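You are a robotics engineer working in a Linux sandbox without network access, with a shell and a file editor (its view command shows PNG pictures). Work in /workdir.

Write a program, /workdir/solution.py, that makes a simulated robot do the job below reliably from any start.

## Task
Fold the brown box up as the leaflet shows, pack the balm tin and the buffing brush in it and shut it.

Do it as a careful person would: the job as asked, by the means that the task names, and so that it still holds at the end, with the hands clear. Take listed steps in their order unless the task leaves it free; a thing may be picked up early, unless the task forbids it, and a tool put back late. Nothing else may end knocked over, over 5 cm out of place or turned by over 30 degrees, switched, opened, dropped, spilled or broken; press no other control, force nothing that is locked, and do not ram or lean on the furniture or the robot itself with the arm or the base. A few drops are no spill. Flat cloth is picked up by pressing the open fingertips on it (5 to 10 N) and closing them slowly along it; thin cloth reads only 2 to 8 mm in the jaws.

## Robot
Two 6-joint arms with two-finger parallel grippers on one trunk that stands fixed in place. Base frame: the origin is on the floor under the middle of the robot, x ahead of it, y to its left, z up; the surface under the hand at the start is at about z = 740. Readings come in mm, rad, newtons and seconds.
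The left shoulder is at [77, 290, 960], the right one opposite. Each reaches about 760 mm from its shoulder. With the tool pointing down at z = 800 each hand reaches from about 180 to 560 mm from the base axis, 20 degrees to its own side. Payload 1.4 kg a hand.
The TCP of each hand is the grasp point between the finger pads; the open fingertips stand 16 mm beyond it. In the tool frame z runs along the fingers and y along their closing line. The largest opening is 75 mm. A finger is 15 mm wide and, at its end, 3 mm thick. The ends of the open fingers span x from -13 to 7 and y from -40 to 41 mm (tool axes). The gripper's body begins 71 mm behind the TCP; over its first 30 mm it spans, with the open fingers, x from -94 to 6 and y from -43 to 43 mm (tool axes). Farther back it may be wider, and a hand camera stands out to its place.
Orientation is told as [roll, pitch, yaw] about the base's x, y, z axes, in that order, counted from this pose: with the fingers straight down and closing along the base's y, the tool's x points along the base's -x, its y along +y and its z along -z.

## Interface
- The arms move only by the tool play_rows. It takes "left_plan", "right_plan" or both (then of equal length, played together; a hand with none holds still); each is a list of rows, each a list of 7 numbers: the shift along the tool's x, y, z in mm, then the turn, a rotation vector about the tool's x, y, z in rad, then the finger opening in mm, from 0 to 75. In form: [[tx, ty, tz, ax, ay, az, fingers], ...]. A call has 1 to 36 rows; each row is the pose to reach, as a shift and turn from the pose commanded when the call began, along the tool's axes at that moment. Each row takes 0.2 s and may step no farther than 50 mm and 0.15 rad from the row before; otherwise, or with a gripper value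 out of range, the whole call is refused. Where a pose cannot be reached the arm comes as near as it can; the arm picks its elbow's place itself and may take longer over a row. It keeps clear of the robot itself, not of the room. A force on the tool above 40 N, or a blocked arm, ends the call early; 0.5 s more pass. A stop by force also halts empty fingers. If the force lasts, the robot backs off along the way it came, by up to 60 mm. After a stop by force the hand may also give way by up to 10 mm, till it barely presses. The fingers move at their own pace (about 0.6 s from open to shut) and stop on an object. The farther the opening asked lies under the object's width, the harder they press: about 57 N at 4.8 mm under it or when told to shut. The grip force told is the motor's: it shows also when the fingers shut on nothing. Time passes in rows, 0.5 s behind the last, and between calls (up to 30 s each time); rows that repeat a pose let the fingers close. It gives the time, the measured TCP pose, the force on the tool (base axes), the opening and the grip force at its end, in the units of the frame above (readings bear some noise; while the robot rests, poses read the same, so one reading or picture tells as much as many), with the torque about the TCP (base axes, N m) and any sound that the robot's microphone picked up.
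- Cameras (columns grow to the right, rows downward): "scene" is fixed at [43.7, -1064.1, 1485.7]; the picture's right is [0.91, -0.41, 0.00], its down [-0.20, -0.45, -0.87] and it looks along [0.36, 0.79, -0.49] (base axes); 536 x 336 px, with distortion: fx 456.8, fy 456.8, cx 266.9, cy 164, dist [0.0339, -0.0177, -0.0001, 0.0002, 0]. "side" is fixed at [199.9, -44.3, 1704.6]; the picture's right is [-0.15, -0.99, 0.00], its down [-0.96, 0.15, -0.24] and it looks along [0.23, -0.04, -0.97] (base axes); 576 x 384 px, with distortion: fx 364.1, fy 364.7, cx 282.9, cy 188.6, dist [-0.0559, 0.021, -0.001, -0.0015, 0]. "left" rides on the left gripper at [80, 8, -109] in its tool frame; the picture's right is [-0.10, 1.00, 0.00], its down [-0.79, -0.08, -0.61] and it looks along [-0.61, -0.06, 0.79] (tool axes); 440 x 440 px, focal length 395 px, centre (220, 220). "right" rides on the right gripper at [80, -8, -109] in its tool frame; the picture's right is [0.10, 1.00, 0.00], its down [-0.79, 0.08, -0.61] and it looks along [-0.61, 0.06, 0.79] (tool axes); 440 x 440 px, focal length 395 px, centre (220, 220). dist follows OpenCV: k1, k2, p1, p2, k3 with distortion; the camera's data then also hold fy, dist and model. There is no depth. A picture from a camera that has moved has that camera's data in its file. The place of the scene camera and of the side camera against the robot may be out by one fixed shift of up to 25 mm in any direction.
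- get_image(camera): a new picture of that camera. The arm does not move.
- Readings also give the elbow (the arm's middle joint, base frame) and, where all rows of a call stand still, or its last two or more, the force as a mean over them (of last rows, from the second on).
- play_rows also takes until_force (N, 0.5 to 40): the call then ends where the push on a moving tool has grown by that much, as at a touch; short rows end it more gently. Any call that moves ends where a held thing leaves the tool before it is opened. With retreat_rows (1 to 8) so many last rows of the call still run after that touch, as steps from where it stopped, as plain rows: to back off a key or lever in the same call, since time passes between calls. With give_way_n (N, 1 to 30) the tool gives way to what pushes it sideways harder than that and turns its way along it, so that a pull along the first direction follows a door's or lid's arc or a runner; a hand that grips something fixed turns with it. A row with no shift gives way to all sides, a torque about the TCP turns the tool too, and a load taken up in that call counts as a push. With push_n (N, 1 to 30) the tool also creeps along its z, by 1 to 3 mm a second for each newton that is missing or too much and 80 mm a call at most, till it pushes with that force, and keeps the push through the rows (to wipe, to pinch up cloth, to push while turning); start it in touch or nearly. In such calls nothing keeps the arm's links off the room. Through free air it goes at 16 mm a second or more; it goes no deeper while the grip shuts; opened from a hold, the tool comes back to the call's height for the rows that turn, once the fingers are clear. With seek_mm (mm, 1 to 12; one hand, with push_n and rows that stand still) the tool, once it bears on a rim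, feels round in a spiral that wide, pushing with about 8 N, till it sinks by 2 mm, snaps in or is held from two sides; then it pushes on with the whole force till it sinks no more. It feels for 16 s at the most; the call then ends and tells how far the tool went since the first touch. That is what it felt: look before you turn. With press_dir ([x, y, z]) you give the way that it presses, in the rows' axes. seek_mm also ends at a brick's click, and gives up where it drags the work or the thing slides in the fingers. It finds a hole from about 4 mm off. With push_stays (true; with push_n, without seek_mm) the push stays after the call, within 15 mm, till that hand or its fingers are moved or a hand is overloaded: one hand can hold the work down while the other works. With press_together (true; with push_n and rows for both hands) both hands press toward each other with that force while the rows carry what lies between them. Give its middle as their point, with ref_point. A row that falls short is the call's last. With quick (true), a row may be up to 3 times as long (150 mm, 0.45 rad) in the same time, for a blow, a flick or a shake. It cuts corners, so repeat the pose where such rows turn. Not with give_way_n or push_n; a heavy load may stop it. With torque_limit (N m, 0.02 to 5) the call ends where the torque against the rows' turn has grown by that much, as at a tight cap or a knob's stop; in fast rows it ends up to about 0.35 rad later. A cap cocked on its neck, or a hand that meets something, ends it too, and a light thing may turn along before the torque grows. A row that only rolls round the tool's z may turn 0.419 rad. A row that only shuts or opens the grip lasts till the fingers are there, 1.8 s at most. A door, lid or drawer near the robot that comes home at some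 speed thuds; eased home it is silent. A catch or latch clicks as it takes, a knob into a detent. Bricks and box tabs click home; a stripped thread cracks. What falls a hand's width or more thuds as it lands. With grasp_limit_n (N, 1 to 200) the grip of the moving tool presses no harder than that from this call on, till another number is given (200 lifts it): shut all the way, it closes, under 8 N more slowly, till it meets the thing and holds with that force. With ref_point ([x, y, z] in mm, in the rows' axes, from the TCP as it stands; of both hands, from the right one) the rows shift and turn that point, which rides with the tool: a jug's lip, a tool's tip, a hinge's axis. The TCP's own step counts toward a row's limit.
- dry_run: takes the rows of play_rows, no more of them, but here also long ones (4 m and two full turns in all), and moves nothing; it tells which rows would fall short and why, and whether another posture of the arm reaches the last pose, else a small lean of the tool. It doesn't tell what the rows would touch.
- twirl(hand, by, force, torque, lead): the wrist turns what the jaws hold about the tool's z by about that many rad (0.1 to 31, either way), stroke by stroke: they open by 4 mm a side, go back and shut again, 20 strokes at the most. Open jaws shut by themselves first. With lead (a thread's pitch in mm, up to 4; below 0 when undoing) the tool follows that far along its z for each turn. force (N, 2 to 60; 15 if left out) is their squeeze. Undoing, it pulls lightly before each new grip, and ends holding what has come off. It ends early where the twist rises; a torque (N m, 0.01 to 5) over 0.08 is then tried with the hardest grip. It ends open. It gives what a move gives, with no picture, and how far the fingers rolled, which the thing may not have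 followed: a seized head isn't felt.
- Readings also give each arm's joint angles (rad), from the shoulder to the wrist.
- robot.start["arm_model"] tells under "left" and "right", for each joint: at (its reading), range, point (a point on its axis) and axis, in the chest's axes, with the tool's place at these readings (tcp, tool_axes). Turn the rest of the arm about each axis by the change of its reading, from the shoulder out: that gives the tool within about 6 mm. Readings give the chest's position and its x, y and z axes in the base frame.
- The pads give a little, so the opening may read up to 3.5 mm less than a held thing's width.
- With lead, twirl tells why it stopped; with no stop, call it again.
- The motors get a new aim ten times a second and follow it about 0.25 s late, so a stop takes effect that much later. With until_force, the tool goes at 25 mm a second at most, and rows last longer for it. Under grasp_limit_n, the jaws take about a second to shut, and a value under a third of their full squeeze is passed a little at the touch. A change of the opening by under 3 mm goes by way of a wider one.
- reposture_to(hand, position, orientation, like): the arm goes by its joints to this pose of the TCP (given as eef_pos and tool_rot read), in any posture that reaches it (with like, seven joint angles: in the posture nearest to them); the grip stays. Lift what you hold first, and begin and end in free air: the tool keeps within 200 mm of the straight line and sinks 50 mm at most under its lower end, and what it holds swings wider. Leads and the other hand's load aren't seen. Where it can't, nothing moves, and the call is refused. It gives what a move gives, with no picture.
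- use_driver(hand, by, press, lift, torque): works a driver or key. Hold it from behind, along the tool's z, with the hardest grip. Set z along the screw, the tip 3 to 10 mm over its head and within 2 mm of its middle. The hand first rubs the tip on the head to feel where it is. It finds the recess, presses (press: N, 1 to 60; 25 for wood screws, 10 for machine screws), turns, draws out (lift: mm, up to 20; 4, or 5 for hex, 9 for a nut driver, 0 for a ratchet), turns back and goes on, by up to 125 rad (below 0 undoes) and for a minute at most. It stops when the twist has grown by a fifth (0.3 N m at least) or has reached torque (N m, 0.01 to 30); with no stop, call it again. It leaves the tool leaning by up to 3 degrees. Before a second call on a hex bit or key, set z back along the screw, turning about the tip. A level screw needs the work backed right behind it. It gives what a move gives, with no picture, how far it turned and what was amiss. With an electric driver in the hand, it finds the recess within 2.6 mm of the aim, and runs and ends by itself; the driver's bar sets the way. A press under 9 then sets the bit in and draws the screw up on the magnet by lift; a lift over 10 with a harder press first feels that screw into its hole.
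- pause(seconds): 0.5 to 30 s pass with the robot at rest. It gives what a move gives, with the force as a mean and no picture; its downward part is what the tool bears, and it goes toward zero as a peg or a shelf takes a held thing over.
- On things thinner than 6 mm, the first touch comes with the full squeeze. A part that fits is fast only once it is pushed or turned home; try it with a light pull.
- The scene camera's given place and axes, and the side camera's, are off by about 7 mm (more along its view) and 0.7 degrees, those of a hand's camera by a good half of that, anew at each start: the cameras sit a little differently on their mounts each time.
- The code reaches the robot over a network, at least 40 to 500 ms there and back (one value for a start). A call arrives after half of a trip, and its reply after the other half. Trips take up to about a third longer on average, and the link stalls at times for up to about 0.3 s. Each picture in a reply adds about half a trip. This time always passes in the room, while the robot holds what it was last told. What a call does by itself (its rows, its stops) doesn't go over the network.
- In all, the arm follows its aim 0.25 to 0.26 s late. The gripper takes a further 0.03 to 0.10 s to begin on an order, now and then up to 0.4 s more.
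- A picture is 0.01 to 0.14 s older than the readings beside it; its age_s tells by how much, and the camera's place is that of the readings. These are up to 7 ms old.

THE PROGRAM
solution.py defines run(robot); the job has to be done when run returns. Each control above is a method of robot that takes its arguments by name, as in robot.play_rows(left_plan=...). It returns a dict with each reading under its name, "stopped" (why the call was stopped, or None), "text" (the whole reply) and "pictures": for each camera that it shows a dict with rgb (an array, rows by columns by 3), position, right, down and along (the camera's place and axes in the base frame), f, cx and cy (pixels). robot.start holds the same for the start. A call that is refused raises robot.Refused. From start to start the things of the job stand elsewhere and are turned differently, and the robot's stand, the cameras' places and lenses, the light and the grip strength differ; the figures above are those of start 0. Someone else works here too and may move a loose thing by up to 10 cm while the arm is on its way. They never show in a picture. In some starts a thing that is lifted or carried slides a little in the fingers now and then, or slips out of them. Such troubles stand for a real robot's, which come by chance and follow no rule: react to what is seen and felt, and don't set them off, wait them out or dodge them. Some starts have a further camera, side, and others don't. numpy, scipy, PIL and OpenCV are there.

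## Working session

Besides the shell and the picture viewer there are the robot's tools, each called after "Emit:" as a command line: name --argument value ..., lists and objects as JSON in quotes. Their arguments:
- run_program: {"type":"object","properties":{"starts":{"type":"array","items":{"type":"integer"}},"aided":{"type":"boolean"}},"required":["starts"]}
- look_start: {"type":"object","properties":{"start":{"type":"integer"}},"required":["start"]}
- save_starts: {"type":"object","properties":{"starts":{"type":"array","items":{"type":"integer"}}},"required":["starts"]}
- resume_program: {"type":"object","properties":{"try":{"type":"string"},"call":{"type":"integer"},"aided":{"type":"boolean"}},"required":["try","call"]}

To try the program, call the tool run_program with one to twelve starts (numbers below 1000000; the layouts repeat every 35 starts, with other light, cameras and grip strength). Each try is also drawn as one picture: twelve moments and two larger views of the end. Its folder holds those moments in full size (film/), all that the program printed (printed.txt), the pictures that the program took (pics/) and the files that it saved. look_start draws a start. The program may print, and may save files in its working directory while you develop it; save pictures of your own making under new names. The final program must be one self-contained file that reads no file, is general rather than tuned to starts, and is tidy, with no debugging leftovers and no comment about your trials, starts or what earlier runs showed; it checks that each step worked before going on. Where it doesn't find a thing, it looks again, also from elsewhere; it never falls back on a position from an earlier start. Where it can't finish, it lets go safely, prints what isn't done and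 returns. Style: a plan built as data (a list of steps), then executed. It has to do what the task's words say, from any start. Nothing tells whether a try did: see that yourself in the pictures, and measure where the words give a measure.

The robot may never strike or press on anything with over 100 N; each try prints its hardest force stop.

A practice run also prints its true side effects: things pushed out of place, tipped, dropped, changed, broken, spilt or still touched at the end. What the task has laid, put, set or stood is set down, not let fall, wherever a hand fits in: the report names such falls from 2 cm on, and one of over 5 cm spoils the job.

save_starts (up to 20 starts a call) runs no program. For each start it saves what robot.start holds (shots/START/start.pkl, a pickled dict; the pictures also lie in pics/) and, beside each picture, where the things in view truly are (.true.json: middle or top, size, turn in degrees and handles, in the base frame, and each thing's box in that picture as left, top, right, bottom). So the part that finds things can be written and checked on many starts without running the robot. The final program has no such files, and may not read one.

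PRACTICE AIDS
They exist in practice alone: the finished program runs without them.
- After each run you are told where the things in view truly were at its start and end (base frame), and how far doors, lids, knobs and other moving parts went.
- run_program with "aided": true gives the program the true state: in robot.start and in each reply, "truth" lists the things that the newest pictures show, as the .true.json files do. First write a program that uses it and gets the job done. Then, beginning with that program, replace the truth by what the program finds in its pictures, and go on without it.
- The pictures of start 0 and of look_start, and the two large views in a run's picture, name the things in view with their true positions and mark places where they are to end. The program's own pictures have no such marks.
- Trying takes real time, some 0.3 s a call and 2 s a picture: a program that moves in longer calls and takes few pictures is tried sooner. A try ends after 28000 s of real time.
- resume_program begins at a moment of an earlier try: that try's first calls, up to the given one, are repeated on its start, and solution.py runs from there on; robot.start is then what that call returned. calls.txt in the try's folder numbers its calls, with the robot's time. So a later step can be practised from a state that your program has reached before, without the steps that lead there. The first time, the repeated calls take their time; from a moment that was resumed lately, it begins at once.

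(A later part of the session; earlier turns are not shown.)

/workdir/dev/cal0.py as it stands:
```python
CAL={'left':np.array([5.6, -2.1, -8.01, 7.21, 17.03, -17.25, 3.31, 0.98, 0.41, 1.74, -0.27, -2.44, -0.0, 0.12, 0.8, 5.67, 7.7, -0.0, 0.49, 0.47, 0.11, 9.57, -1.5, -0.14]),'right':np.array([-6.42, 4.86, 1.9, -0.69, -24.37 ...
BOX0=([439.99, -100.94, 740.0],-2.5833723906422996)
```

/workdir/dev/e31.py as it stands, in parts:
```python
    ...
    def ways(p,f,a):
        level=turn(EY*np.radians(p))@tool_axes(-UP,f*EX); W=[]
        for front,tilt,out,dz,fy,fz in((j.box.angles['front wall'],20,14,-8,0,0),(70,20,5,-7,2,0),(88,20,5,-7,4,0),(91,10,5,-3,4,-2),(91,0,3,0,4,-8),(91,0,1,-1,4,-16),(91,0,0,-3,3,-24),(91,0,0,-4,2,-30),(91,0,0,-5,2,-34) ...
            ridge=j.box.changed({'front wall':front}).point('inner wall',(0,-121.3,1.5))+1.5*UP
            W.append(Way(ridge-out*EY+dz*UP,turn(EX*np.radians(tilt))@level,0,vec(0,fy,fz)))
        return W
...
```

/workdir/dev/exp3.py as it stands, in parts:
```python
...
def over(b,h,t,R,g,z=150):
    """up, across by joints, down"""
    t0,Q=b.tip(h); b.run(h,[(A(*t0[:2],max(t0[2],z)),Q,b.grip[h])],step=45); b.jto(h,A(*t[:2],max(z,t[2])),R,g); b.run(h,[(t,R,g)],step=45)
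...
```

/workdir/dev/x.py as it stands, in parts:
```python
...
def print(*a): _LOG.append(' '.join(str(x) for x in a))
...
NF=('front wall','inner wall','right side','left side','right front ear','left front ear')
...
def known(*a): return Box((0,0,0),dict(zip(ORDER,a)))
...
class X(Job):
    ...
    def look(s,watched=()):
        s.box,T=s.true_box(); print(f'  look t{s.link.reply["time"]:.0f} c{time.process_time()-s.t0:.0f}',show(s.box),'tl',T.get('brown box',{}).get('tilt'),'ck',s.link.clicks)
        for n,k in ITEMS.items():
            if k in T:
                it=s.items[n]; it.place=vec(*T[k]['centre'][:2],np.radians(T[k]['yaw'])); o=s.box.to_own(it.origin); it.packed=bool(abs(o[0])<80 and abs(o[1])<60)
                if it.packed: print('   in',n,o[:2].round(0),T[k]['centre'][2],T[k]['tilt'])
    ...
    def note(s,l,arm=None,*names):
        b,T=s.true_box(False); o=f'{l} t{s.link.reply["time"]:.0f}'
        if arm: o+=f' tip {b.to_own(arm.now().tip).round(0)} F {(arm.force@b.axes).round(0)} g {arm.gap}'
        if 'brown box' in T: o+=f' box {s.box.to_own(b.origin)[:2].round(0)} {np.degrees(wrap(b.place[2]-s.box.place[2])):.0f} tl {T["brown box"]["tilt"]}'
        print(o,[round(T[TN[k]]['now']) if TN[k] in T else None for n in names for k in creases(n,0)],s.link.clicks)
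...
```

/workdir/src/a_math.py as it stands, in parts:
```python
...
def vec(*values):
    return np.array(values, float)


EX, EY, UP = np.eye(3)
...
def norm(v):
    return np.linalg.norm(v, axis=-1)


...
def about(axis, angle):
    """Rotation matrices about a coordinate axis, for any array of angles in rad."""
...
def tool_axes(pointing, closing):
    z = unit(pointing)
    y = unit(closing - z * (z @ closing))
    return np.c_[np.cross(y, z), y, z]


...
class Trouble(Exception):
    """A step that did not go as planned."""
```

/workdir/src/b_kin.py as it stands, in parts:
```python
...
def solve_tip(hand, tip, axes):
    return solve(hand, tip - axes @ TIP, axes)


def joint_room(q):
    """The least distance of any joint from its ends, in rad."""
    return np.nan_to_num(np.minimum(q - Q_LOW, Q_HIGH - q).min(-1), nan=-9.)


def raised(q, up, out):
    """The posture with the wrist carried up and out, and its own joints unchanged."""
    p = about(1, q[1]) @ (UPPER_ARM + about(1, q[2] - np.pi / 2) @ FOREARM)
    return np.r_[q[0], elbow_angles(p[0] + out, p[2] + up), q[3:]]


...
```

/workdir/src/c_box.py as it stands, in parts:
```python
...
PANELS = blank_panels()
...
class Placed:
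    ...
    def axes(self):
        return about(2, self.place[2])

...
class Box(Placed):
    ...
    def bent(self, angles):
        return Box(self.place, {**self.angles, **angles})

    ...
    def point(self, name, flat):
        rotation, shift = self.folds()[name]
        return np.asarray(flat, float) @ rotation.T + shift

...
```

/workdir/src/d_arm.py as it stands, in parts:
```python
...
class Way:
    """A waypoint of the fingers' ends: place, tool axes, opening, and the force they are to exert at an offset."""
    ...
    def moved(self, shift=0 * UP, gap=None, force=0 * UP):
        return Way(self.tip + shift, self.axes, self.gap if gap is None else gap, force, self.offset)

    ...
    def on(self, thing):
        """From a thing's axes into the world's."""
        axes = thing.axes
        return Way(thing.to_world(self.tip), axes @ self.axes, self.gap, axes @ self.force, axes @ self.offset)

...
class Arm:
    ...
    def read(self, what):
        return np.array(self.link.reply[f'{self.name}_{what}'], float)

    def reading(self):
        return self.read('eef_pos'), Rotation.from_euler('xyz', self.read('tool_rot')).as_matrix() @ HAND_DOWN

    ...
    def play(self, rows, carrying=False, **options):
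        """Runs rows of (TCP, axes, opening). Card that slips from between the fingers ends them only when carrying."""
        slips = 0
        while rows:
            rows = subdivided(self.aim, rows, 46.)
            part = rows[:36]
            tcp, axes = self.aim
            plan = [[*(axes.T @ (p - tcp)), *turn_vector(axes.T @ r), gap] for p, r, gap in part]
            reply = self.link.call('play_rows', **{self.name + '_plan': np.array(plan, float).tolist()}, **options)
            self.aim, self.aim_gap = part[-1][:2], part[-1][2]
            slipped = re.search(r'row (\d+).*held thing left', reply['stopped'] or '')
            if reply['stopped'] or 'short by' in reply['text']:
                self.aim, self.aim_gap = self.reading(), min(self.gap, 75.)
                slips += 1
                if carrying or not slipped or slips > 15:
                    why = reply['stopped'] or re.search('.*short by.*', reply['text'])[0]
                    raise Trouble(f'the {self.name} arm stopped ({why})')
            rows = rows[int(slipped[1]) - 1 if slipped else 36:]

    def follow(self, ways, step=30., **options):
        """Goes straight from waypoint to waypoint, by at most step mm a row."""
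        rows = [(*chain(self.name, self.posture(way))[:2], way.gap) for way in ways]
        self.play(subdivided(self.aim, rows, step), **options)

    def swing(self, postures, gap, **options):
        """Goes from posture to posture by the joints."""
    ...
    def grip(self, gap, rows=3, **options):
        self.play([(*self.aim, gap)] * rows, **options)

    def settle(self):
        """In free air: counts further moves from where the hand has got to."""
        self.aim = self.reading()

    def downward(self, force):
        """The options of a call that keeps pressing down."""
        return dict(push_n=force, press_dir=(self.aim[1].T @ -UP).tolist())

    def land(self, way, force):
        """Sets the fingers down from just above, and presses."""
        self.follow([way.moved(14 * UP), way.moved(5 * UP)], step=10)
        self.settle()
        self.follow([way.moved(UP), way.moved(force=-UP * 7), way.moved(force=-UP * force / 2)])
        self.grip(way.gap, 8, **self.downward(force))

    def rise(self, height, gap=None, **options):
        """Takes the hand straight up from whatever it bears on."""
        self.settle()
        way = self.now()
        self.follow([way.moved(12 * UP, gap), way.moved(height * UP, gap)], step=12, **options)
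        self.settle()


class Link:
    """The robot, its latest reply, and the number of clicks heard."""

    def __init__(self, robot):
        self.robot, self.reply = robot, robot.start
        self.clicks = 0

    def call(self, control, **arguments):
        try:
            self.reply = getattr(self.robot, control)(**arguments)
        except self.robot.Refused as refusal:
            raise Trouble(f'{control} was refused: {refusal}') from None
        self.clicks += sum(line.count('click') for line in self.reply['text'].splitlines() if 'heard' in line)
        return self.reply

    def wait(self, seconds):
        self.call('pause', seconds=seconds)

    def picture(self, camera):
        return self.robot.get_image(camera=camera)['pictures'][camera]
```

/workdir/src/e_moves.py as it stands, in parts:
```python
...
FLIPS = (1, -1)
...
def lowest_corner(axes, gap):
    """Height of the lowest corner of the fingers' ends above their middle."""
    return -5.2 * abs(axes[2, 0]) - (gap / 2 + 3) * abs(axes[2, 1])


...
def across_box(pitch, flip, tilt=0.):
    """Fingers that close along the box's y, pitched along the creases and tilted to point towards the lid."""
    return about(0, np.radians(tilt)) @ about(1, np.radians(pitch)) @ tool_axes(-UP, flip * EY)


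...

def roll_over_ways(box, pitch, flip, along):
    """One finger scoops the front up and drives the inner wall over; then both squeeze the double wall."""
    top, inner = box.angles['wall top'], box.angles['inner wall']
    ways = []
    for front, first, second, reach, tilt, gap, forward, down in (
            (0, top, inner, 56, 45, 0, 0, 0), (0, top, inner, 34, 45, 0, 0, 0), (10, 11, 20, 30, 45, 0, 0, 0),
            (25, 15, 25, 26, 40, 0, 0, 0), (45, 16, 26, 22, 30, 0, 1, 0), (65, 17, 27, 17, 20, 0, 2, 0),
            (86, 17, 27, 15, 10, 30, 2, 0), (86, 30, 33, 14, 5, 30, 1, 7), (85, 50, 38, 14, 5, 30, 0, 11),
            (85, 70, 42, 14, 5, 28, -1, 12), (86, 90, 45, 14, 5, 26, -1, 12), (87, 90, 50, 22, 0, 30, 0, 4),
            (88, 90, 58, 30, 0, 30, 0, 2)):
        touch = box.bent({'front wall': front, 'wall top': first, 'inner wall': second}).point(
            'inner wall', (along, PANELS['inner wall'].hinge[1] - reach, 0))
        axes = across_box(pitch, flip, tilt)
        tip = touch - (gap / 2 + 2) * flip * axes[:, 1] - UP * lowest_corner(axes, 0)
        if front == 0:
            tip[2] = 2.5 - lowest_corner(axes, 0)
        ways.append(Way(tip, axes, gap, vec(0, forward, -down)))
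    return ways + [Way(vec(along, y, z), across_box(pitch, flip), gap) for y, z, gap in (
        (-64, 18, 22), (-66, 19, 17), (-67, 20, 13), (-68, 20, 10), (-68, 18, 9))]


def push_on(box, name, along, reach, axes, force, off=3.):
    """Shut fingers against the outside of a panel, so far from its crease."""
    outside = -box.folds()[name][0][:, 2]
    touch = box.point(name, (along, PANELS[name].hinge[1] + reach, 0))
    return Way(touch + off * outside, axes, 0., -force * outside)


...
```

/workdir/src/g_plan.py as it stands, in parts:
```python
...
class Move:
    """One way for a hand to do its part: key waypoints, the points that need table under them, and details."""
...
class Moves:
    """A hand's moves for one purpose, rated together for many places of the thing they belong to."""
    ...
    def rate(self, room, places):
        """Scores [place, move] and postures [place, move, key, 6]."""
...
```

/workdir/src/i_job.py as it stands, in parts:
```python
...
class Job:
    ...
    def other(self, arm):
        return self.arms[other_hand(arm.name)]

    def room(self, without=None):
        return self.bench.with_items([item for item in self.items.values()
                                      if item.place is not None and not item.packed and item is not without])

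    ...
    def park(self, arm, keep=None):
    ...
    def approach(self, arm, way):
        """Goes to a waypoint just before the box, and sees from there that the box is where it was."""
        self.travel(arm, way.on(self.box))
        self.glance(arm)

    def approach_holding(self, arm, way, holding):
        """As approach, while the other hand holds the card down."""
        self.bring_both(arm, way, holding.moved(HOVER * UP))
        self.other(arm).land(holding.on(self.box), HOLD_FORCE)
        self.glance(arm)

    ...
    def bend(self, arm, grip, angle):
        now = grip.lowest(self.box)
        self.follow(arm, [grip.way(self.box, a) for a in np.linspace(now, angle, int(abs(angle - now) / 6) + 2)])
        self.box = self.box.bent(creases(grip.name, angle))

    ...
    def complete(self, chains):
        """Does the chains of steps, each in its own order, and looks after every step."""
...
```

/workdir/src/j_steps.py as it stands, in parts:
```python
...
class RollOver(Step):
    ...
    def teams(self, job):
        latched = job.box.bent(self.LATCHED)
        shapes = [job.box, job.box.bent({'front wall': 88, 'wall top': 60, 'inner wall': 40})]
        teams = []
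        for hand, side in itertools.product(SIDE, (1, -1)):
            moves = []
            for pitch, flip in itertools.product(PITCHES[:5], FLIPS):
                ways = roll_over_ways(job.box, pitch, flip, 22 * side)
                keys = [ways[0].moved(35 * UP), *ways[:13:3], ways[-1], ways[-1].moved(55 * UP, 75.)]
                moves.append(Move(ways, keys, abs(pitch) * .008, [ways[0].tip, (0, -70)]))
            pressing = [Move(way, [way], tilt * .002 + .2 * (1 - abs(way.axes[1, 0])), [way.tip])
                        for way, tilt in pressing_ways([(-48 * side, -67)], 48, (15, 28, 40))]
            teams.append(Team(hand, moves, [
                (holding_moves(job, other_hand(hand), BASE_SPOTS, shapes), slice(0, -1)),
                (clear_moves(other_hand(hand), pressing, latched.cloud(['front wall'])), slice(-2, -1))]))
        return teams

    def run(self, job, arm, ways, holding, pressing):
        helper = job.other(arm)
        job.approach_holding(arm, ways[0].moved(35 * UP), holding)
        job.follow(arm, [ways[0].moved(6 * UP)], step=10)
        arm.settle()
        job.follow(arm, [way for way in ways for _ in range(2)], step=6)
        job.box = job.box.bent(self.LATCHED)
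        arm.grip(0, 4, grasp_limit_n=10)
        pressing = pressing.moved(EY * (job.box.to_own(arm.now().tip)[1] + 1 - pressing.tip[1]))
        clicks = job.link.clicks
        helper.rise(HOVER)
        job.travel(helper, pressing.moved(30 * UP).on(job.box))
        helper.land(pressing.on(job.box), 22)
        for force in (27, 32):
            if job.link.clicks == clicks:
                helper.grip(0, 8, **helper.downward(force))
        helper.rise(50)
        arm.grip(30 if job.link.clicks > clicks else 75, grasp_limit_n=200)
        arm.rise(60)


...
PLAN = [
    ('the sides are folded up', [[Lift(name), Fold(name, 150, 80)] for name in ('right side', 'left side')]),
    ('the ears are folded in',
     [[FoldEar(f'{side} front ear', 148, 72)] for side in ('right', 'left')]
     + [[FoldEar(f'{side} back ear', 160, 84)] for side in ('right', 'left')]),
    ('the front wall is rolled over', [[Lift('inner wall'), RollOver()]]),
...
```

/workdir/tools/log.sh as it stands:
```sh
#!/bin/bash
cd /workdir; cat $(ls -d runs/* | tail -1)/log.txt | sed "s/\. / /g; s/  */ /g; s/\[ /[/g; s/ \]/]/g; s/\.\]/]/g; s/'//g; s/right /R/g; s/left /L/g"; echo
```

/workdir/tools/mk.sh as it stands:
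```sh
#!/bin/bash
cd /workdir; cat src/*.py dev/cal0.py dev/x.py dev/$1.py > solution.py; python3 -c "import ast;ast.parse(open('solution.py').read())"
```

View /workdir/v/a.png

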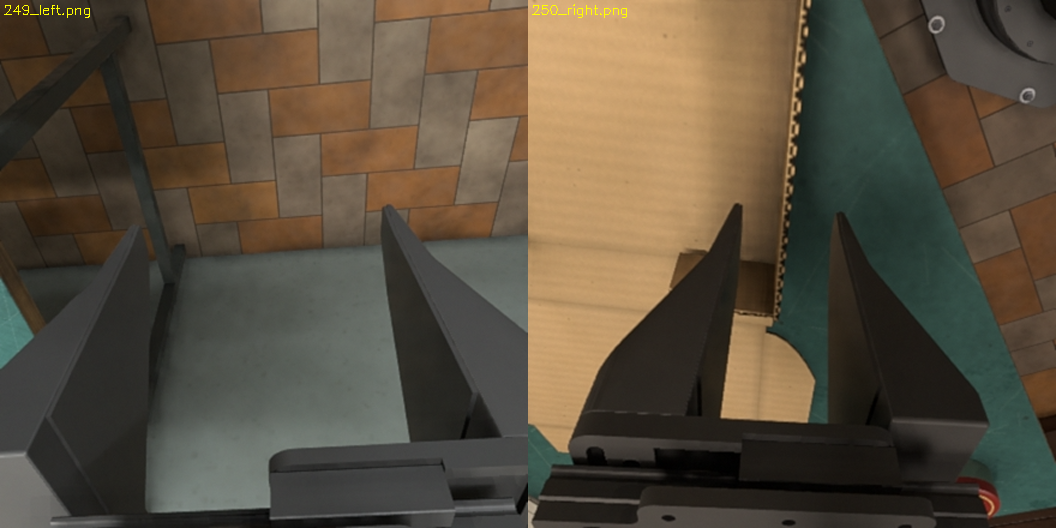

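```bash
cd /workdir && cat > dev/e49.py <<'E'
def rrun(self, job, arm, ways, holding, pressing):
    helper = job.other(arm)
    print('axes',ways[-1].axes[:,2],ways[-1].axes[:,1],'along',ways[-1].tip)
    job.approach_holding(arm, ways[0].moved(35 * UP), holding)
    job.follow(arm, [ways[0].moved(6 * UP)], step=10)
    arm.settle()
    job.follow(arm, [way for way in ways[:10] for _ in range(2)], step=6)
    for k,w in enumerate(ways[10:],10):
        job.follow(arm,[w]*3,step=6); job.note(f'w{k} {w.tip.round()} {w.gap} gf {arm.read("grip_force")}',arm,*NF)
    raise SystemError
RollOver.run=rrun
def main(j,L,R):
    j.box=known(87,85,84,86,94,94,1,11,7); j.look(); j.once=1
    def stop(): raise SystemError('trouble')
    j.free_hands=stop
    try: j.complete(PLAN[2][1])
    except SystemError as e: j.look()
E
tools/mk.sh e49
```

```text
(no output)
```

Emit:
resume_program --try "060_start0" --call 202 --aided true

```text
start 0: the program ran to its end; ended at 541 s after 23 calls; force stops 0; side effects: kit box is still touched; kit box front is still touched; kit box inner is still touched; picture: runs/062_start0/film.png
truly, at the start (base frame, mm): brown box middle [440.0, -101.0, 741.0], turned -148.0 degrees; balm tin middle [366.0, 123.0, 752.0], turned 37.0 degrees; brown box inside top [441.0, -103.0, 743.0], turned -148.0 degrees; buffing brush middle [637.0, 54.0, 754.0], turned 19.0 degrees; brown box right side middle [344.0, -161.0, 741.0], turned to 0.0 degrees (shut 90.0, open 0.0); brown box right front ear middle [294.0, -81.0, 741.0], turned to -0.0 degrees (shut 90.0, open 0.0); brown box inner wall middle [364.0, 19.0, 741.0], turned to 0.0 degrees (shut 90.0, open 0.0); brown box wall top middle [377.0, -1.0, 741.0], turned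 to -0.0 degrees (shut 90.0, open 0.0); brown box right back ear middle [394.0, -240.0, 741.0], turned to 0.0 degrees (shut 90.0, open 0.0); brown box front wall middle [391.0, -22.0, 741.0], turned to -0.0 degrees (shut 90.0, open 0.0); brown box left front ear middle [485.0, 39.0, 741.0], turned to -0.0 degrees (shut 90.0, open 0.0); brown box back wall middle [490.0, -180.0, 741.0], turned to -0.0 degrees (shut 90.0, open 0.0); brown box right lid wing middle [450.0, -312.0, 741.0], turned to 0.0 degrees (shut 90.0, open 0.0); brown box lid middle [536.0, -255.0, 741.0], turned to 0.0 degrees (shut 90.0, open 0.0); brown box left side middle [536.0, -41.0, 741.0], turned to 0.0 degrees (shut 90.0, open 0.0); brown box left back ear middle [585.0, -120.0, 741.0], turned to 0.0 degrees (shut 90.0, open 0.0)
truly, at the end (base frame, mm): brown box middle [422.0, -227.0, 741.0], turned -34.0 degrees; balm tin middle [366.0, 123.0, 752.0], turned 37.0 degrees; brown box inside top [423.0, -225.0, 743.0], turned -34.0 degrees; buffing brush middle [646.0, 60.0, 754.0], turned 23.0 degrees; brown box wall top middle [383.0, -283.0, 785.0], turned to 82.6 degrees (shut 90.0, open 0.0); brown box inner wall middle [389.0, -275.0, 765.0], turned to 80.4 degrees (shut 90.0, open 0.0); brown box front wall middle [381.0, -286.0, 763.0], turned to 89.9 degrees (shut 90.0, open 0.0); brown box left side middle [346.0, -175.0, 763.0], turned to 88.8 degrees (shut 90.0, open 0.0); brown box back wall middle [474.0, -150.0, 741.0], turned to 0.3 degrees (shut 90.0, open 0.0); brown box right side middle [498.0, -278.0, 763.0], turned to 89.4 degrees (shut 90.0, open 0.0); brown box right back ear middle [515.0, -210.0, 763.0], turned to 94.2 degrees (shut 90.0, open 0.0); brown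 box lid middle [524.0, -77.0, 742.0], turned to -0.1 degrees (shut 90.0, open 0.0); brown box left lid wing middle [440.0, -17.0, 742.0], turned to 0.2 degrees (shut 90.0, open 0.0); brown box right lid wing middle [611.0, -133.0, 742.0], turned to 0.3 degrees (shut 90.0, open 0.0); brown box lid flap middle [571.0, -8.0, 742.0], turned to 0.3 degrees (shut 90.0, open 0.0); strap rest middle [380.0, -668.0, 746.0], turned -90.0 degrees
truly, parts that move: brown box right side turns from 90 (shut) to 0 (open) degrees: 0 at the start, 0 to 90.2 on the way, 89.4 at the end; brown box right front ear turns from 90 (shut) to 0 (open) degrees: -0 at the start, -0 to 89.6 on the way, 89.6 at the end; brown box inner wall turns from 90 (shut) to 0 (open) degrees: 0 at the start, 0 to 80.4 on the way, 80.4 at the end; brown box wall top turns from 90 (shut) to 0 (open) degrees: -0 at the start, -0 to 97.7 on the way, 82.6 at the end; brown box right back ear turns from 90 (shut) to 0 (open) degrees: 0 at the start, 0 to 94.2 on the way, 94.2 at the end; brown box front wall turns from 90 (shut) to 0 (open) degrees: -0 at the start, -0 to 90.1 on the way, 89.9 at the end; brown box left front ear turns from 90 (shut) to 0 (open) degrees: -0 at the start, -0 to 94.6 on the way, 89.6 at the end; brown box back wall turns from 90 (shut) to 0 (open) degrees: -0 at the start, -0.3 to 0.3 on the way, 0.3 at the end
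```

```bash
cd /workdir && tools/log.sh | cut -c1-220; ls runs/062_start0/pics/*.png
```

```text
 look t498 c0 [421 -226] -34 87 85 | 84 86 94 94 | 1 11 7 | 0 0 | 0 0 0 tl 0 ck 0
axes [-0.21 0 -0.98] [0 1 0] along [22 -68 18]
w10 [22 -71 37] 26 gf 11.1 t529 tip [21 -71 41] F [4 0 22] g 27.8 box [1 -0] 0 tl 0 [75, 85, 28, 90, 90, 89, 89] 0
w11 [22 -68 31] 30 gf 0.0 t531 tip [21 -65 36] F [1 -3 14] g 30.1 box [1 -0] 0 tl 0 [83, 83, 40, 90, 92, 89, 95] 0
w12 [22 -65 22] 30 gf 1.3 t533 tip [21 -60 25] F [0 -1 3] g 30.3 box [1 -0] 0 tl 0 [88, 94, 43, 90, 90, 89, 89] 0
w13 [22 -64 18] 22 gf 6.3 t535 tip [20 -63 22] F [-2 -3 6] g 19.8 box [1 -0] 0 tl 0 [90, 98, 57, 90, 90, 90, 90] 0
w14 [22 -66 19] 17 gf 17.7 t537 tip [21 -64 22] F [5 1 6] g 18.8 box [1 -0] 0 tl 0 [89, 97, 60, 90, 90, 90, 90] 0
w15 [22 -67 20] 13 gf 52.0 t538 tip [21 -65 23] F [4 -0 4] g 16.9 box [1 -0] 0 tl 0 [90, 87, 73, 90, 89, 90, 90] 0
w16 [22 -68 20] 10 gf 57.3 t539 tip [21 -65 23] F [4 -2 4] g 16.0 box [1 -0] 0 tl 0 [90, 84, 78, 89, 89, 90, 90] 0
w17 [22 -68 18] 9 gf 57.0 t541 tip [21 -65 22] F [4 -1 7] g 15.8 box [1 -0] 0 tl 0 [90, 83, 80, 89, 89, 90, 90] 0
 look t541 c1 [422 -227] -34 89 89 | 90 90 94 94 | 90 83 80 | 0 0 | 0 0 0 tl 0 ck 0
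runs/062_start0/pics/248_side.png
runs/062_start0/pics/249_scene.png
runs/062_start0/pics/250_left.png
runs/062_start0/pics/251_right.png
runs/062_start0/pics/270_side.png
runs/062_start0/pics/271_scene.png
```

```bash
cd /workdir && python3 - <<'E'
s=open('src/e_moves.py').read()
old=s[s.index("def roll_over_ways"):s.index("def push_on")]
new='''def scooping_ways(box, pitch, flip, along):
    """One finger scoops the front up and drives the inner wall over."""
    front_now, top, inner = (box.angles[name] for name in ('front wall', 'wall top', 'inner wall'))
    ways = []
    for front, first, second, reach, tilt, gap, forward, down in (
            (0, 0, 0, 56, 45, 0, 0, 0), (0, 0, 0, 34, 45, 0, 0, 0), (10, 11, 20, 30, 45, 0, 0, 0),
            (25, 15, 25, 26, 40, 0, 0, 0), (45, 16, 26, 22, 30, 0, 1, 0), (65, 17, 27, 17, 20, 0, 2, 0),
            (86, 17, 27, 15, 10, 30, 2, 0), (86, 30, 33, 14, 5, 30, 1, 7), (85, 50, 38, 14, 5, 30, 0, 11),
            (85, 70, 42, 14, 5, 28, -1, 12), (86, 90, 45, 14, 5, 26, -1, 12)):
        touch = box.bent({'front wall': max(front, front_now), 'wall top': max(first, top),
                          'inner wall': max(second, inner)}).point(
            'inner wall', (along, PANELS['inner wall'].hinge[1] - reach, 0))
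        axes = across_box(pitch, flip, tilt)
        tip = touch - (gap / 2 + 2) * flip * axes[:, 1] - UP * lowest_corner(axes, 0)
        if front == 0:
            tip[1:] = ways[0].tip[1] + 22 if ways else tip[1] - 4 * (front_now > 15) * 3, 2.5 - lowest_corner(axes, 0)
        ways.append(Way(tip, axes, gap, vec(0, forward, -down)))
    return ways


def straddling_ways(box, pitch, flip, along):
    """The open fingers come down over a front wall that has sprung back, and stand it up again."""
    now, hinge = min(box.angles['front wall'], 87), PANELS['front wall'].hinge
    return [Way(hinge + about(0, np.radians(90 - angle)) @ vec(along, inward, height),
                across_box(pitch, flip, 90 - angle), 30., vec(0, 0, -down))
            for angle, inward, height, down in (
                (now, 5, 75, 0), (now, 5, 52, 0), (now, 8, 36, 3), ((now + 87) / 2, 12, 35, 5), (87, 12, 35, 7))]


def roll_over_ways(box, pitch, flip, along):
    """The front goes up and over; the fingers then slide down the double wall and squeeze it at its foot."""
    start = straddling_ways if box.bend('inner wall') > 70 and box.bend('front wall') > 30 else scooping_ways
    return start(box, pitch, flip, along) + [
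        Way(vec(along, y, z), across_box(pitch, flip), gap, -down * UP) for y, z, gap, down in (
            (-66, 31, 30, 4), (-63, 22, 30, 2), (-62, 15, 27, 3), (-62, 9, 27, 3), (-64, 9, 19, 0), (-66, 9, 13, 0),
            (-68, 10, 8, 0), (-68, 11, 4, 0))]


'''
new=new.replace("""            tip[1:] = ways[0].tip[1] + 22 if ways else tip[1] - 4 * (front_now > 15) * 3, 2.5 - lowest_corner(axes, 0)
""","""            tip[2] = 2.5 - lowest_corner(axes, 0)
""")
s=s.replace(old,new)
open('src/e_moves.py','w').write(s)

s=open('src/j_steps.py').read()
s=s.replace("""                keys = [ways[0].moved(35 * UP), *ways[:13:3], ways[-1], ways[-1].moved(55 * UP, 75.)]
""","""                keys = [ways[0].moved(35 * UP), *ways[:-6:3], ways[-1], ways[-1].moved(55 * UP, 75.)]
""")
s=s.replace("for force in (27, 32):","for force in (26, 30):")
open('src/j_steps.py','w').write(s)

s=open('src/d_arm.py').read()
old=s[s.index("            if reply['stopped'] or 'short by'"):s.index("            rows = rows[int(slipped[1])")]
new='''            short = re.search('.*short by.*', reply['text'])
            if reply['stopped'] or short and norm(self.reading()[0] - self.aim[0]) > 25:
                self.aim, self.aim_gap = self.reading(), min(self.gap, 75.)
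                slips += 1
                if carrying or not slipped or slips > 15:
                    raise Trouble(f'the {self.name} arm stopped ({reply["stopped"] or short[0]})')
'''
s=s.replace(old,new)
old=s[s.index("    def rise("):s.index("class Link")]
new='''    def rise(self, height, gap=None, **options):
        """Takes the hand up from whatever it bears on: straight, as far as the joints allow."""
        self.settle()
        way = self.now().moved(gap=gap)
        ways = [way.moved(part * UP) for part in np.arange(height, 0, -12)[::-1]]
        ways = list(itertools.takewhile(lambda up: joint_room(solve_tip(self.name, up.tip, up.axes)) > 0, ways))
        self.follow(ways, step=13, **options)
        self.settle()
        rest = height - 12 * len(ways)
        for out in (0, -30, -60, 30) if rest > 0 else ():
            if joint_room(raised(self.q, rest, out)) > -.01:
                self.swing([self.q, raised(self.q, rest, out)], way.gap, **options)
                self.settle()
                break


'''
s=s.replace(old,new)
open('src/d_arm.py','w').write(s)
E
cat > dev/e48.py <<'E'
def main(j,L,R):
    j.box=known(87,85,84,86,94,94,1,11,7); j.look(); j.once=1
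    fh=j.free_hands; n=[0]
    def stop():
        n[0]+=1
        if n[0]>2: raise SystemError('trouble')
        fh()
    j.free_hands=stop
    for title,chains in PLAN:
        if 'packed' not in title: j.complete(chains)
    j.link.wait(20); j.look()
E
tools/mk.sh e48
```

```text
(no output)
```

Emit:
resume_program --try "060_start0" --call 202 --aided true

```text
start 0: the program ran to its end; ended at 1050 s after 269 calls; force stops 1, the hardest at 40 N; side effects: none; picture: runs/063_start0/film.png
truly, at the start (base frame, mm): brown box middle [440.0, -101.0, 741.0], turned -148.0 degrees; balm tin middle [366.0, 123.0, 752.0], turned 37.0 degrees; brown box inside top [441.0, -103.0, 743.0], turned -148.0 degrees; buffing brush middle [637.0, 54.0, 754.0], turned 19.0 degrees; brown box right side middle [344.0, -161.0, 741.0], turned to 0.0 degrees (shut 90.0, open 0.0); brown box right front ear middle [294.0, -81.0, 741.0], turned to -0.0 degrees (shut 90.0, open 0.0); brown box inner wall middle [364.0, 19.0, 741.0], turned to 0.0 degrees (shut 90.0, open 0.0); brown box wall top middle [377.0, -1.0, 741.0], turned to -0.0 degrees (shut 90.0, open 0.0); brown box right back ear middle [394.0, -240.0, 741.0], turned to 0.0 degrees (shut 90.0, open 0.0); brown box front wall middle [391.0, -22.0, 741.0], turned to -0.0 degrees (shut 90.0, open 0.0); brown box left front ear middle [485.0, 39.0, 741.0], turned to -0.0 degrees (shut 90.0, open 0.0); brown box back wall middle [490.0, -180.0, 741.0], turned to -0.0 degrees (shut 90.0, open 0.0); brown box right lid wing middle [450.0, -312.0, 741.0], turned to 0.0 degrees (shut 90.0, open 0.0); brown box lid middle [536.0, -255.0, 741.0], turned to 0.0 degrees (shut 90.0, open 0.0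); brown box left side middle [536.0, -41.0, 741.0], turned to 0.0 degrees (shut 90.0, open 0.0); brown box left back ear middle [585.0, -120.0, 741.0], turned to 0.0 degrees (shut 90.0, open 0.0)
truly, at the end (base frame, mm): brown box middle [419.0, -157.0, 741.0], turned -164.0 degrees; balm tin middle [366.0, 123.0, 752.0], turned 37.0 degrees; brown box inside top [419.0, -159.0, 743.0], turned -164.0 degrees; buffing brush middle [646.0, 60.0, 754.0], turned 23.0 degrees; brown box right lid wing middle [379.0, -338.0, 809.0], turned to 88.2 degrees (shut 90.0, open 0.0); brown box left side middle [507.0, -132.0, 763.0], turned to 88.3 degrees (shut 90.0, open 0.0); brown box left back ear middle [502.0, -203.0, 764.0], turned to 93.7 degrees (shut 90.0, open 0.0); brown box wall top middle [400.0, -92.0, 785.0], turned to 75.0 degrees (shut 90.0, open 0.0); brown box inner wall middle [401.0, -95.0, 765.0], turned to 103.7 degrees (shut 90.0, open 0.0); brown box front wall middle [399.0, -88.0, 763.0], turned to 89.5 degrees (shut 90.0, open 0.0); brown box back wall middle [443.0, -245.0, 752.0], turned to 29.0 degrees (shut 90.0, open 0.0); brown box lid middle [464.0, -319.0, 794.0], turned to -0.7 degrees (shut 90.0, open 0.0); brown box right back ear middle [372.0, -240.0, 764.0], turned to 93.8 degrees (shut 90.0, open 0.0); brown box lid flap middle [477.0, -364.0, 838.0], turned to 103.1 degrees (shut 90.0, open 0.0); brown box right side middle [330.0, -183.0, 763.0], turned to 88.3 degrees (shut 90.0, open 0.0); brown box left lid wing middle [547.0, -290.0, 809.0], turned to 88.3 degrees (shut 90.0, open 0.0)
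truly, parts that move: brown box right side turns from 90 (shut) to 0 (open) degrees: 0 at the start, 0 to 89.4 on the way, 88.3 at the end; brown box right front ear turns from 90 (shut) to 0 (open) degrees: -0 at the start, -0 to 89.7 on the way, 89.6 at the end; brown box inner wall turns from 90 (shut) to 0 (open) degrees: 0 at the start, 0 to 109.1 on the way, 103.7 at the end; brown box wall top turns from 90 (shut) to 0 (open) degrees: -0 at the start, -0 to 81.4 on the way, 75 at the end; brown box right back ear turns from 90 (shut) to 0 (open) degrees: 0 at the start, 0 to 94.2 on the way, 93.8 at the end; brown box front wall turns from 90 (shut) to 0 (open) degrees: -0 at the start, -0 to 90.3 on the way, 89.5 at the end; brown box left front ear turns from 90 (shut) to 0 (open) degrees: -0 at the start, -0 to 90.4 on the way, 89.6 at the end; brown box back wall turns from 90 (shut) to 0 (open) degrees: -0 at the start, -0.8 to 66.2 on the way, 29 at the end
ERR
```

```bash
cd /workdir && tools/log.sh | cut -c1-260
```

```text
 look t498 c0 [421 -226] -34 87 85 | 84 86 94 94 | 1 11 7 | 0 0 | 0 0 0 tl 0 ck 0
slide RLside to [396 -226] -34 goal [396 -226] -34 cost 535 of 1679
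 look t515 c4 [399 -227] -33 87 84 | 84 86 94 94 | 1 11 7 | 0 0 | 0 0 0 tl 0 ck 0
slide RLside to [424 -252] -43 goal [424 -252] -43 cost 575 of 1497
 look t530 c8 [428 -250] -42 87 83 | 84 86 94 94 | 1 11 7 | 0 0 | 0 0 0 tl 0 ck 0
roll the front wall over till its tabs click Rscore [0.66 0.34] call 27
 look t586 c9 [431 -256] -40 88 88 | 89 89 94 94 | 85 72 62 | 0 0 | 0 0 0 tl 0 ck 0
slide RLside to [406 -206] -90 goal [406 -206] -90 cost 795 of 2442
 look t616 c17 [411 -208] -89 87 86 | 85 89 94 94 | 51 51 50 | 0 0 | 0 0 0 tl 0 ck 0
slide RLside to [411 -183] -129 goal [411 -183] -129 cost 705 of 2275
 look t634 c22 [416 -187] -128 87 86 | 85 87 94 94 | 50 51 50 | 0 0 | 0 0 0 tl 0 ck 0
roll the front wall over till its tabs click Lscore [1 0.73] call 72
 look t684 c23 [416 -185] -128 88 88 | 90 90 94 94 | 90 72 106 | 0 0 | 0 0 0 tl 0 ck 0
lift the Rwing off the table Rscore [1 0.86] call 94
 look t714 c23 [411 -191] -129 88 88 | 90 90 94 94 | 90 74 104 | 0 0 | 11 1 0 tl 0 ck 0
lift the Rwing off the table Rscore [1 0.9] call 107
 look t737 c23 [410 -190] -129 88 88 | 90 90 94 94 | 90 74 104 | 0 0 | 25 1 0 tl 0 ck 0
lift the Lwing off the table Rscore [1 0.76] call 120
 look t764 c24 [411 -184] -129 88 88 | 90 90 94 94 | 90 75 104 | 0 0 | 25 4 1 tl 0 ck 0
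lift the Lwing off the table Rscore [1 0.76] call 133
While about to lift the Lwing off the table: a place is out of the Rarms reach.
While letting go, the Rarm stopped (stopped in row 1 (Rhand): the force on the tool passed its limit at 40 N (the readings are from after the stop); the commanded pose is now the measured one).
 look t778 c24 [414 -185] -130 88 88 | 90 90 94 94 | 90 75 104 | 0 0 | 25 0 1 tl 0 ck 0
lift the Lwing off the table Rscore [1 0.76] call 143
 look t804 c25 [405 -187] -133 88 88 | 90 90 94 94 | 90 75 104 | 0 0 | 25 21 1 tl 0 ck 0
slide RLside to [380 -262] -93 goal [380 -262] -93 cost 726 of 2474
 look t825 c31 [379 -254] -96 88 88 | 90 90 94 94 | 90 75 104 | 0 0 | 25 21 1 tl 0 ck 0
fold the Rwing Rscore [1 0.85] call 167
 look t855 c32 [382 -262] -96 88 88 | 90 90 94 94 | 90 75 104 | 0 0 | 88 21 1 tl 0 ck 0
fold the Lwing Rscore [1 0.64] call 180
 look t883 c32 [400 -253] -95 88 88 | 90 90 94 94 | 90 75 104 | 0 0 | 88 88 1 tl 0 ck 0
slide RLside to [400 -153] -165 goal [400 -153] -165 cost 801 of 2619
 look t902 c35 [405 -146] -164 88 89 | 90 90 94 94 | 90 75 104 | 0 0 | 88 88 1 tl 0 ck 0
lift the flap off the table Rscore [1 1] call 204
 look t928 c36 [406 -149] -164 88 89 | 90 90 94 94 | 90 75 104 | 0 0 | 88 88 25 tl 0 ck 0
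fold the flap Rscore [1 0.64] call 217
 look t957 c36 [422 -161] -165 88 88 | 90 90 94 94 | 90 75 104 | 0 0 | 88 88 82 tl 0 ck 0
press the flaps crease Rscore [1 0.86] call 230
 look t992 c37 [421 -161] -164 88 88 | 90 90 94 94 | 90 75 104 | 0 0 | 88 88 103 tl 0 ck 0
raise the lid and the back wall Rscore [1 0.87] call 245
 look t1041 c38 [419 -157] -164 88 88 | 90 90 94 94 | 90 75 104 | 29 -1 | 88 88 103 tl 0 ck 0
While about to shut the lid: there is no place on the table from which to shut the lid.
 look t1049 c41 [419 -157] -164 88 88 | 90 90 94 94 | 90 75 104 | 29 -1 | 88 88 103 tl 0 ck 0
While about to shut the lid: there is no place on the table from which to shut the lid.
SystemError(trouble) [(run, 1675), (main, 1687), (complete, 1245), (stop, 1683)] []
```

```bash
cd /workdir && tail -n +3 runs/046_start0/log.txt | cut -c1-200 | head -40; cat dev/e3[5-9].py | grep -n "click" | head; python3 - <<'E'
import re
s=open('/workdir/runs/046_start0/solution.py').read()
print(s[s.index('def main'):])
E
```

```text
f8 t383 tip [-55. -69.  48.] F [-0.  2. 12.] g 0.0 box [-0.  1.] 0 tl 1 [90, 71, 109, 88, 88, None, None] 
8.9 13.0
f16 t386 tip [-57. -68.  43.] F [-3.  6. 21.] g 0.0 box [-0.  1.] 0 tl 1 [90, 74, 107, 88, 88, None, None] 
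9.5 14.0
f22 t388 tip [-59. -66.  35.] F [-3.  6. 24.] g 0.0 box [1. 0.] 0 tl 2 [90, 81, 100, 89, 89, None, None] ['heard: click, click']
9.9 12.5
f28 t390 tip [-60. -64.  29.] F [-3.  4. 27.] g 0.0 box [1. 0.] 0 tl 1 [90, 81, 100, 89, 89, None, None] 
9.5 10.9
f33 t392 tip [-62. -61.  27.] F [-3.  4. 33.] g 0.0 box [ 1. -1.] 1 tl 1 [90, 82, 98, 89, 89, None, None] 
9.5 12.0
hard t394 tip [ -1. -68.  21.] F [-5. -3. -1.] g 8.8 box [ 1. -1.] 1 tl 0 [90, 83, 98, 89, 89, None, 90] 
up t396 tip [-57. -60.  59.] F [ 1. -2. -2.] g 0.0 box [ 1. -1.] 0 tl 0 [90, 82, 99, 89, 89, None, 90] 
open t397 tip [ -1. -66.  22.] F [ 3. -0. -0.] g 29.5 box [ 1. -1.] 0 tl 0 [89, 81, 98, 89, 89, None, 90] 
wait t403 tip [ -2. -66.  22.] F [ 2.  1. -1.] g 29.5 box [ 1. -1.] 0 tl 0 [89, 81, 98, 89, 89, None, 90] 
def main(j,L,R):
    j.box=j.true_box(False)[0]; R.aim_gap=0; L.aim_gap=0
    R.grip(0,4,grasp_limit_n=10); j.note('light',R,*NF); print(R.read('grip_force'))
    w=inbox(j,L.now()); w=Way(vec(-55,-65,51),w.axes,0)
    for f in(8,16,22,28,33):
        j.follow(L,[w.moved(-min(f/8,3)*UP,force=-f*UP)]*2,step=5); j.note(f'f{f}',L,*NF); print(R.gap,R.read('grip_force'))
    cv2.imwrite('a.png',j.link.picture('right')['rgb'][...,::-1]); cv2.imwrite('b.png',j.link.picture('left')['rgb'][...,::-1])
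    R.grip(0,4,grasp_limit_n=200); j.note('hard',R,*NF)
    j.follow(L,[w.moved(20*UP)]); j.note('up',L,*NF)
    R.grip(30); j.note('open',R,*NF); j.link.wait(5); j.note('wait',R,*NF)
```

```bash
cd /workdir && sed -n 266,274p runs/063_start0/calls.txt | tr '\n' ';'; cat > dev/e49.py <<'E'
def rrun(self, job, arm, ways, holding, pressing):
    helper = job.other(arm)
    print('axes',ways[-1].axes[:,2],ways[-1].axes[:,1],'along',ways[-1].tip)
    job.approach_holding(arm, ways[0].moved(35 * UP), holding)
    job.follow(arm, [ways[0].moved(6 * UP)], step=10)
    arm.settle()
    job.follow(arm, [way for way in ways[:-4] for _ in range(2)], step=6)
    job.note('low',arm,*NF)
    for k,w in enumerate(ways[-4:]):
        job.follow(arm,[w]*3,step=6); job.note(f'w{k} {w.tip.round()} {w.gap} gf {arm.read("grip_force")}',arm,*NF)
    top=ways[-1].moved(10*UP,12.)
    for lim in (12,17,22):
        job.follow(arm,[top]*3,step=4); job.note('up',arm,*NF)
        arm.grip(0,4,grasp_limit_n=lim); job.note(f'lim {lim} gf {arm.read("grip_force")}',arm,*NF)
        arm.grip(0,10,**arm.downward(30)); job.note(f'pushed gf {arm.read("grip_force")}',arm,*NF)
        arm.settle(); arm.grip(12,grasp_limit_n=200); job.note('12',arm,*NF)
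    arm.grip(30); job.note('open',arm,*NF)
    arm.rise(60); helper.rise(60); job.look()
    job.park(helper)
    best=max(((Moves(arm.name,[Move(None,[w,w.moved(30*UP)])]).rate(job.room(),job.box.place[None])[0].max()-abs(t)*.01,w) for t in(0,15,-15,30,-30) for f in FLIPS for w in [Way(vec(0,-66,48),about(0,np.radians(t))@tool_axes(-UP,f*EX),75.)]),key=lambda x:x[0])
    w=best[1]; print(best[0],w.axes[:,2])
    job.approach(arm,w.moved(30*UP)); arm.land(w.on(job.box),16); job.note('16',arm,*NF)
    for f in(23,30): arm.grip(75,8,**arm.downward(f)); job.note(f,arm,*NF)
    arm.rise(40)
    raise SystemError
RollOver.run=rrun
RollOver.picky=-1
def main(j,L,R):
    j.box=known(87,85,85,87,94,94,50,51,50); j.look(); j.once=1
    def stop(): raise SystemError('trouble')
    j.free_hands=stop
    try: j.complete(PLAN[2][1])
    except SystemError as e: j.look()
E
tools/mk.sh e49
```

```text
266 627.2 s play_rows;267 630.9 s play_rows;268 632.8 s play_rows;269 634.5 s play_rows;270 634.7 s get_image;271 635.0 s get_image;272 635.3 s get_image;273 635.5 s get_image;274 639.5 s play_rows;
```

Emit:
resume_program --try "063_start0" --call 269 --aided true

```text
start 0: the program ran to its end; ended at 718 s after 46 calls; force stops 0; side effects: none; picture: runs/064_start0/film.png
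truly, at the start (base frame, mm): brown box middle [440.0, -101.0, 741.0], turned -148.0 degrees; balm tin middle [366.0, 123.0, 752.0], turned 37.0 degrees; brown box inside top [441.0, -103.0, 743.0], turned -148.0 degrees; buffing brush middle [637.0, 54.0, 754.0], turned 19.0 degrees; brown box right side middle [344.0, -161.0, 741.0], turned to 0.0 degrees (shut 90.0, open 0.0); brown box right front ear middle [294.0, -81.0, 741.0], turned to -0.0 degrees (shut 90.0, open 0.0); brown box inner wall middle [364.0, 19.0, 741.0], turned to 0.0 degrees (shut 90.0, open 0.0); brown box wall top middle [377.0, -1.0, 741.0], turned to -0.0 degrees (shut 90.0, open 0.0); brown box right back ear middle [394.0, -240.0, 741.0], turned to 0.0 degrees (shut 90.0, open 0.0); brown box front wall middle [391.0, -22.0, 741.0], turned to -0.0 degrees (shut 90.0, open 0.0); brown box left front ear middle [485.0, 39.0, 741.0], turned to -0.0 degrees (shut 90.0, open 0.0); brown box back wall middle [490.0, -180.0, 741.0], turned to -0.0 degrees (shut 90.0, open 0.0); brown box right lid wing middle [450.0, -312.0, 741.0], turned to 0.0 degrees (shut 90.0, open 0.0); brown box lid middle [536.0, -255.0, 741.0], turned to 0.0 degrees (shut 90.0, open 0.0); brown box left side middle [536.0, -41.0, 741.0], turned to 0.0 degrees (shut 90.0, open 0.0); brown box left back ear middle [585.0, -120.0, 741.0], turned to 0.0 degrees (shut 90.0, open 0.0)
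truly, at the end (base frame, mm): brown box middle [416.0, -183.0, 742.0], turned -128.0 degrees; balm tin middle [366.0, 123.0, 752.0], turned 37.0 degrees; buffing brush middle [646.0, 60.0, 754.0], turned 23.0 degrees; brown box wall top middle [363.0, -141.0, 785.0], turned to 80.2 degrees (shut 90.0, open 0.0); brown box front wall middle [360.0, -139.0, 763.0], turned to 89.4 degrees (shut 90.0, open 0.0); brown box inner wall middle [366.0, -143.0, 765.0], turned to 98.7 degrees (shut 90.0, open 0.0); brown box left side middle [473.0, -111.0, 763.0], turned to 88.7 degrees (shut 90.0, open 0.0); brown box right side middle [360.0, -256.0, 763.0], turned to 88.7 degrees (shut 90.0, open 0.0); brown box left back ear middle [511.0, -171.0, 763.0], turned to 94.0 degrees (shut 90.0, open 0.0); brown box right back ear middle [427.0, -278.0, 763.0], turned to 94.1 degrees (shut 90.0, open 0.0); brown box back wall middle [490.0, -241.0, 742.0], turned to -0.0 degrees (shut 90.0, open 0.0); brown box lid middle [559.0, -296.0, 742.0], turned to -0.0 degrees (shut 90.0, open 0.0); brown box left lid wing middle [625.0, -216.0, 742.0], turned to 0.3 degrees (shut 90.0, open 0.0); brown box right lid wing middle [497.0, -378.0, 742.0], turned to 0.3 degrees (shut 90.0, open 0.0); buckle tab middle [380.0, -666.0, 755.0], turned -90.0 degrees; strap rest middle [380.0, -668.0, 746.0], turned -90.0 degrees
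truly, parts that move: brown box right side turns from 90 (shut) to 0 (open) degrees: 0 at the start, 0 to 89.4 on the way, 88.7 at the end; brown box right front ear turns from 90 (shut) to 0 (open) degrees: -0 at the start, -0 to 90 on the way, 89.5 at the end; brown box inner wall turns from 90 (shut) to 0 (open) degrees: 0 at the start, 0 to 110.3 on the way, 98.7 at the end; brown box wall top turns from 90 (shut) to 0 (open) degrees: -0 at the start, -0 to 81.4 on the way, 80.2 at the end; brown box right back ear turns from 90 (shut) to 0 (open) degrees: 0 at the start, 0 to 94.2 on the way, 94.1 at the end; brown box front wall turns from 90 (shut) to 0 (open) degrees: -0 at the start, -0 to 90.8 on the way, 89.4 at the end; brown box left front ear turns from 90 (shut) to 0 (open) degrees: -0 at the start, -0 to 90.4 on the way, 89.5 at the end; brown box back wall turns from 90 (shut) to 0 (open) degrees: -0 at the start, -0.8 to 0.4 on the way, -0 at the end
```

```bash
cd /workdir && tools/log.sh | cut -c1-260
```

```text
 look t634 c0 [416 -187] -128 87 86 | 85 87 94 94 | 50 51 50 | 0 0 | 0 0 0 tl 0 ck 0
axes [0.21 0 -0.98] [0 -1 0] along [-22 -68 11]
low t662 tip [-20 -62 10] F [-0 3 2] g 29.5 box [-1 -1] 0 tl 0 [88, 80, 74, 88, 88, 89, 89] 0
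w0 [-22 -64 9] 19 gf 0.0 t664 tip [-20 -67 8] F [-1 -5 0] g 18.4 box [-1 0] 0 tl 0 [90, 70, 108, 88, 88, 90, 90] 0
w1 [-22 -66 9] 13 gf 0.1 t666 tip [-21 -70 7] F [0 9 -1] g 12.7 box [-1 0] 0 tl 0 [90, 70, 108, 88, 88, 90, 90] 0
w2 [-22 -68 10] 8 gf 10.9 t667 tip [-21 -69 7] F [1 9 -0] g 9.2 box [-2 -1] 0 tl 0 [90, 70, 110, 88, 88, 90, 90] 0
w3 [-22 -68 11] 4 gf 56.9 t668 tip [-20 -69 8] F [-0 -2 -0] g 8.7 box [-2 -1] 0 tl 0 [90, 70, 110, 88, 88, 90, 90] 0
up t670 tip [-21 -68 18] F [0 8 -0] g 11.9 box [-3 -4] 0 tl 0 [90, 70, 107, 88, 88, 90, 90] 0
lim 12 gf 34.4 t672 tip [-21 -69 18] F [-0 8 -1] g 8.5 box [-3 -4] 0 tl 0 [90, 71, 109, 88, 88, 90, 90] 0
pushed gf 34.9 t675 tip [-17 -73 9] F [-9 -3 28] g 8.6 box [-3 -4] 0 tl 0 [90, 73, 107, 88, 88, 90, 90] 0
12 t677 tip [-18 -70 18] F [0 -0 0] g 11.5 box [-3 -4] 0 tl 0 [90, 73, 105, 88, 88, 90, 90] 0
up t679 tip [-18 -69 4] F [-1 -6 10] g 11.5 box [-3 -4] 0 tl 0 [90, 74, 105, 88, 89, 90, 90] 0
lim 17 gf 11.0 t681 tip [-18 -70 4] F [-2 -0 12] g 9.2 box [-3 -4] 0 tl 0 [91, 75, 105, 88, 88, 90, 90] 0
pushed gf 10.0 t684 tip [-18 -72 -1] F [-1 -6 30] g 8.9 box [-3 -4] 0 tl 0 [91, 75, 105, 88, 88, 90, 90] 0
12 t685 tip [-18 -72 -1] F [-2 -6 30] g 11.3 box [-3 -4] 0 tl 0 [90, 75, 104, 88, 88, 90, 90] 0
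up t687 tip [-17 -68 4] F [-2 3 8] g 11.7 box [-3 -4] 0 tl 0 [90, 75, 104, 88, 89, 90, 90] 0
lim 22 gf 26.3 t689 tip [-17 -70 4] F [-2 -12 6] g 8.8 box [-3 -2] 0 tl 0 [90, 76, 104, 88, 88, 90, 90] 0
pushed gf 26.2 t692 tip [-16 -71 -1] F [-5 -7 31] g 8.8 box [-3 -2] 0 tl 0 [91, 77, 104, 88, 88, 90, 90] 0
12 t693 tip [-16 -72 -1] F [-4 -7 30] g 10.9 box [-3 -2] 0 tl 0 [90, 77, 103, 89, 88, 90, 90] 0
open t694 tip [-16 -79 -1] F [-3 -12 31] g 28.6 box [-3 -2] 0 tl 0 [90, 77, 102, 89, 89, 90, 90] 0
 look t698 c1 [416 -183] -128 88 89 | 90 90 94 94 | 90 77 102 | 0 0 | 0 0 0 tl 0 ck 0
0.7 [0 0.5 -0.87]
16 t711 tip [-1 -66 46] F [-1 -5 17] g 74.7 box [0 0] 0 tl 0 [91, 80, 99, 89, 89, None, None] 2
23 t713 tip [-1 -66 45] F [-1 -8 22] g 74.7 box [0 0] 0 tl 0 [91, 80, 99, 89, 89, None, None] 2
30 t715 tip [-2 -67 39] F [-2 -9 29] g 74.7 box [0 0] 0 tl 0 [91, 80, 99, 89, 89, None, None] 2
 look t717 c2 [416 -183] -128 89 89 | 90 90 94 94 | 89 80 99 | 0 0 | 0 0 0 tl 0 ck 2
```

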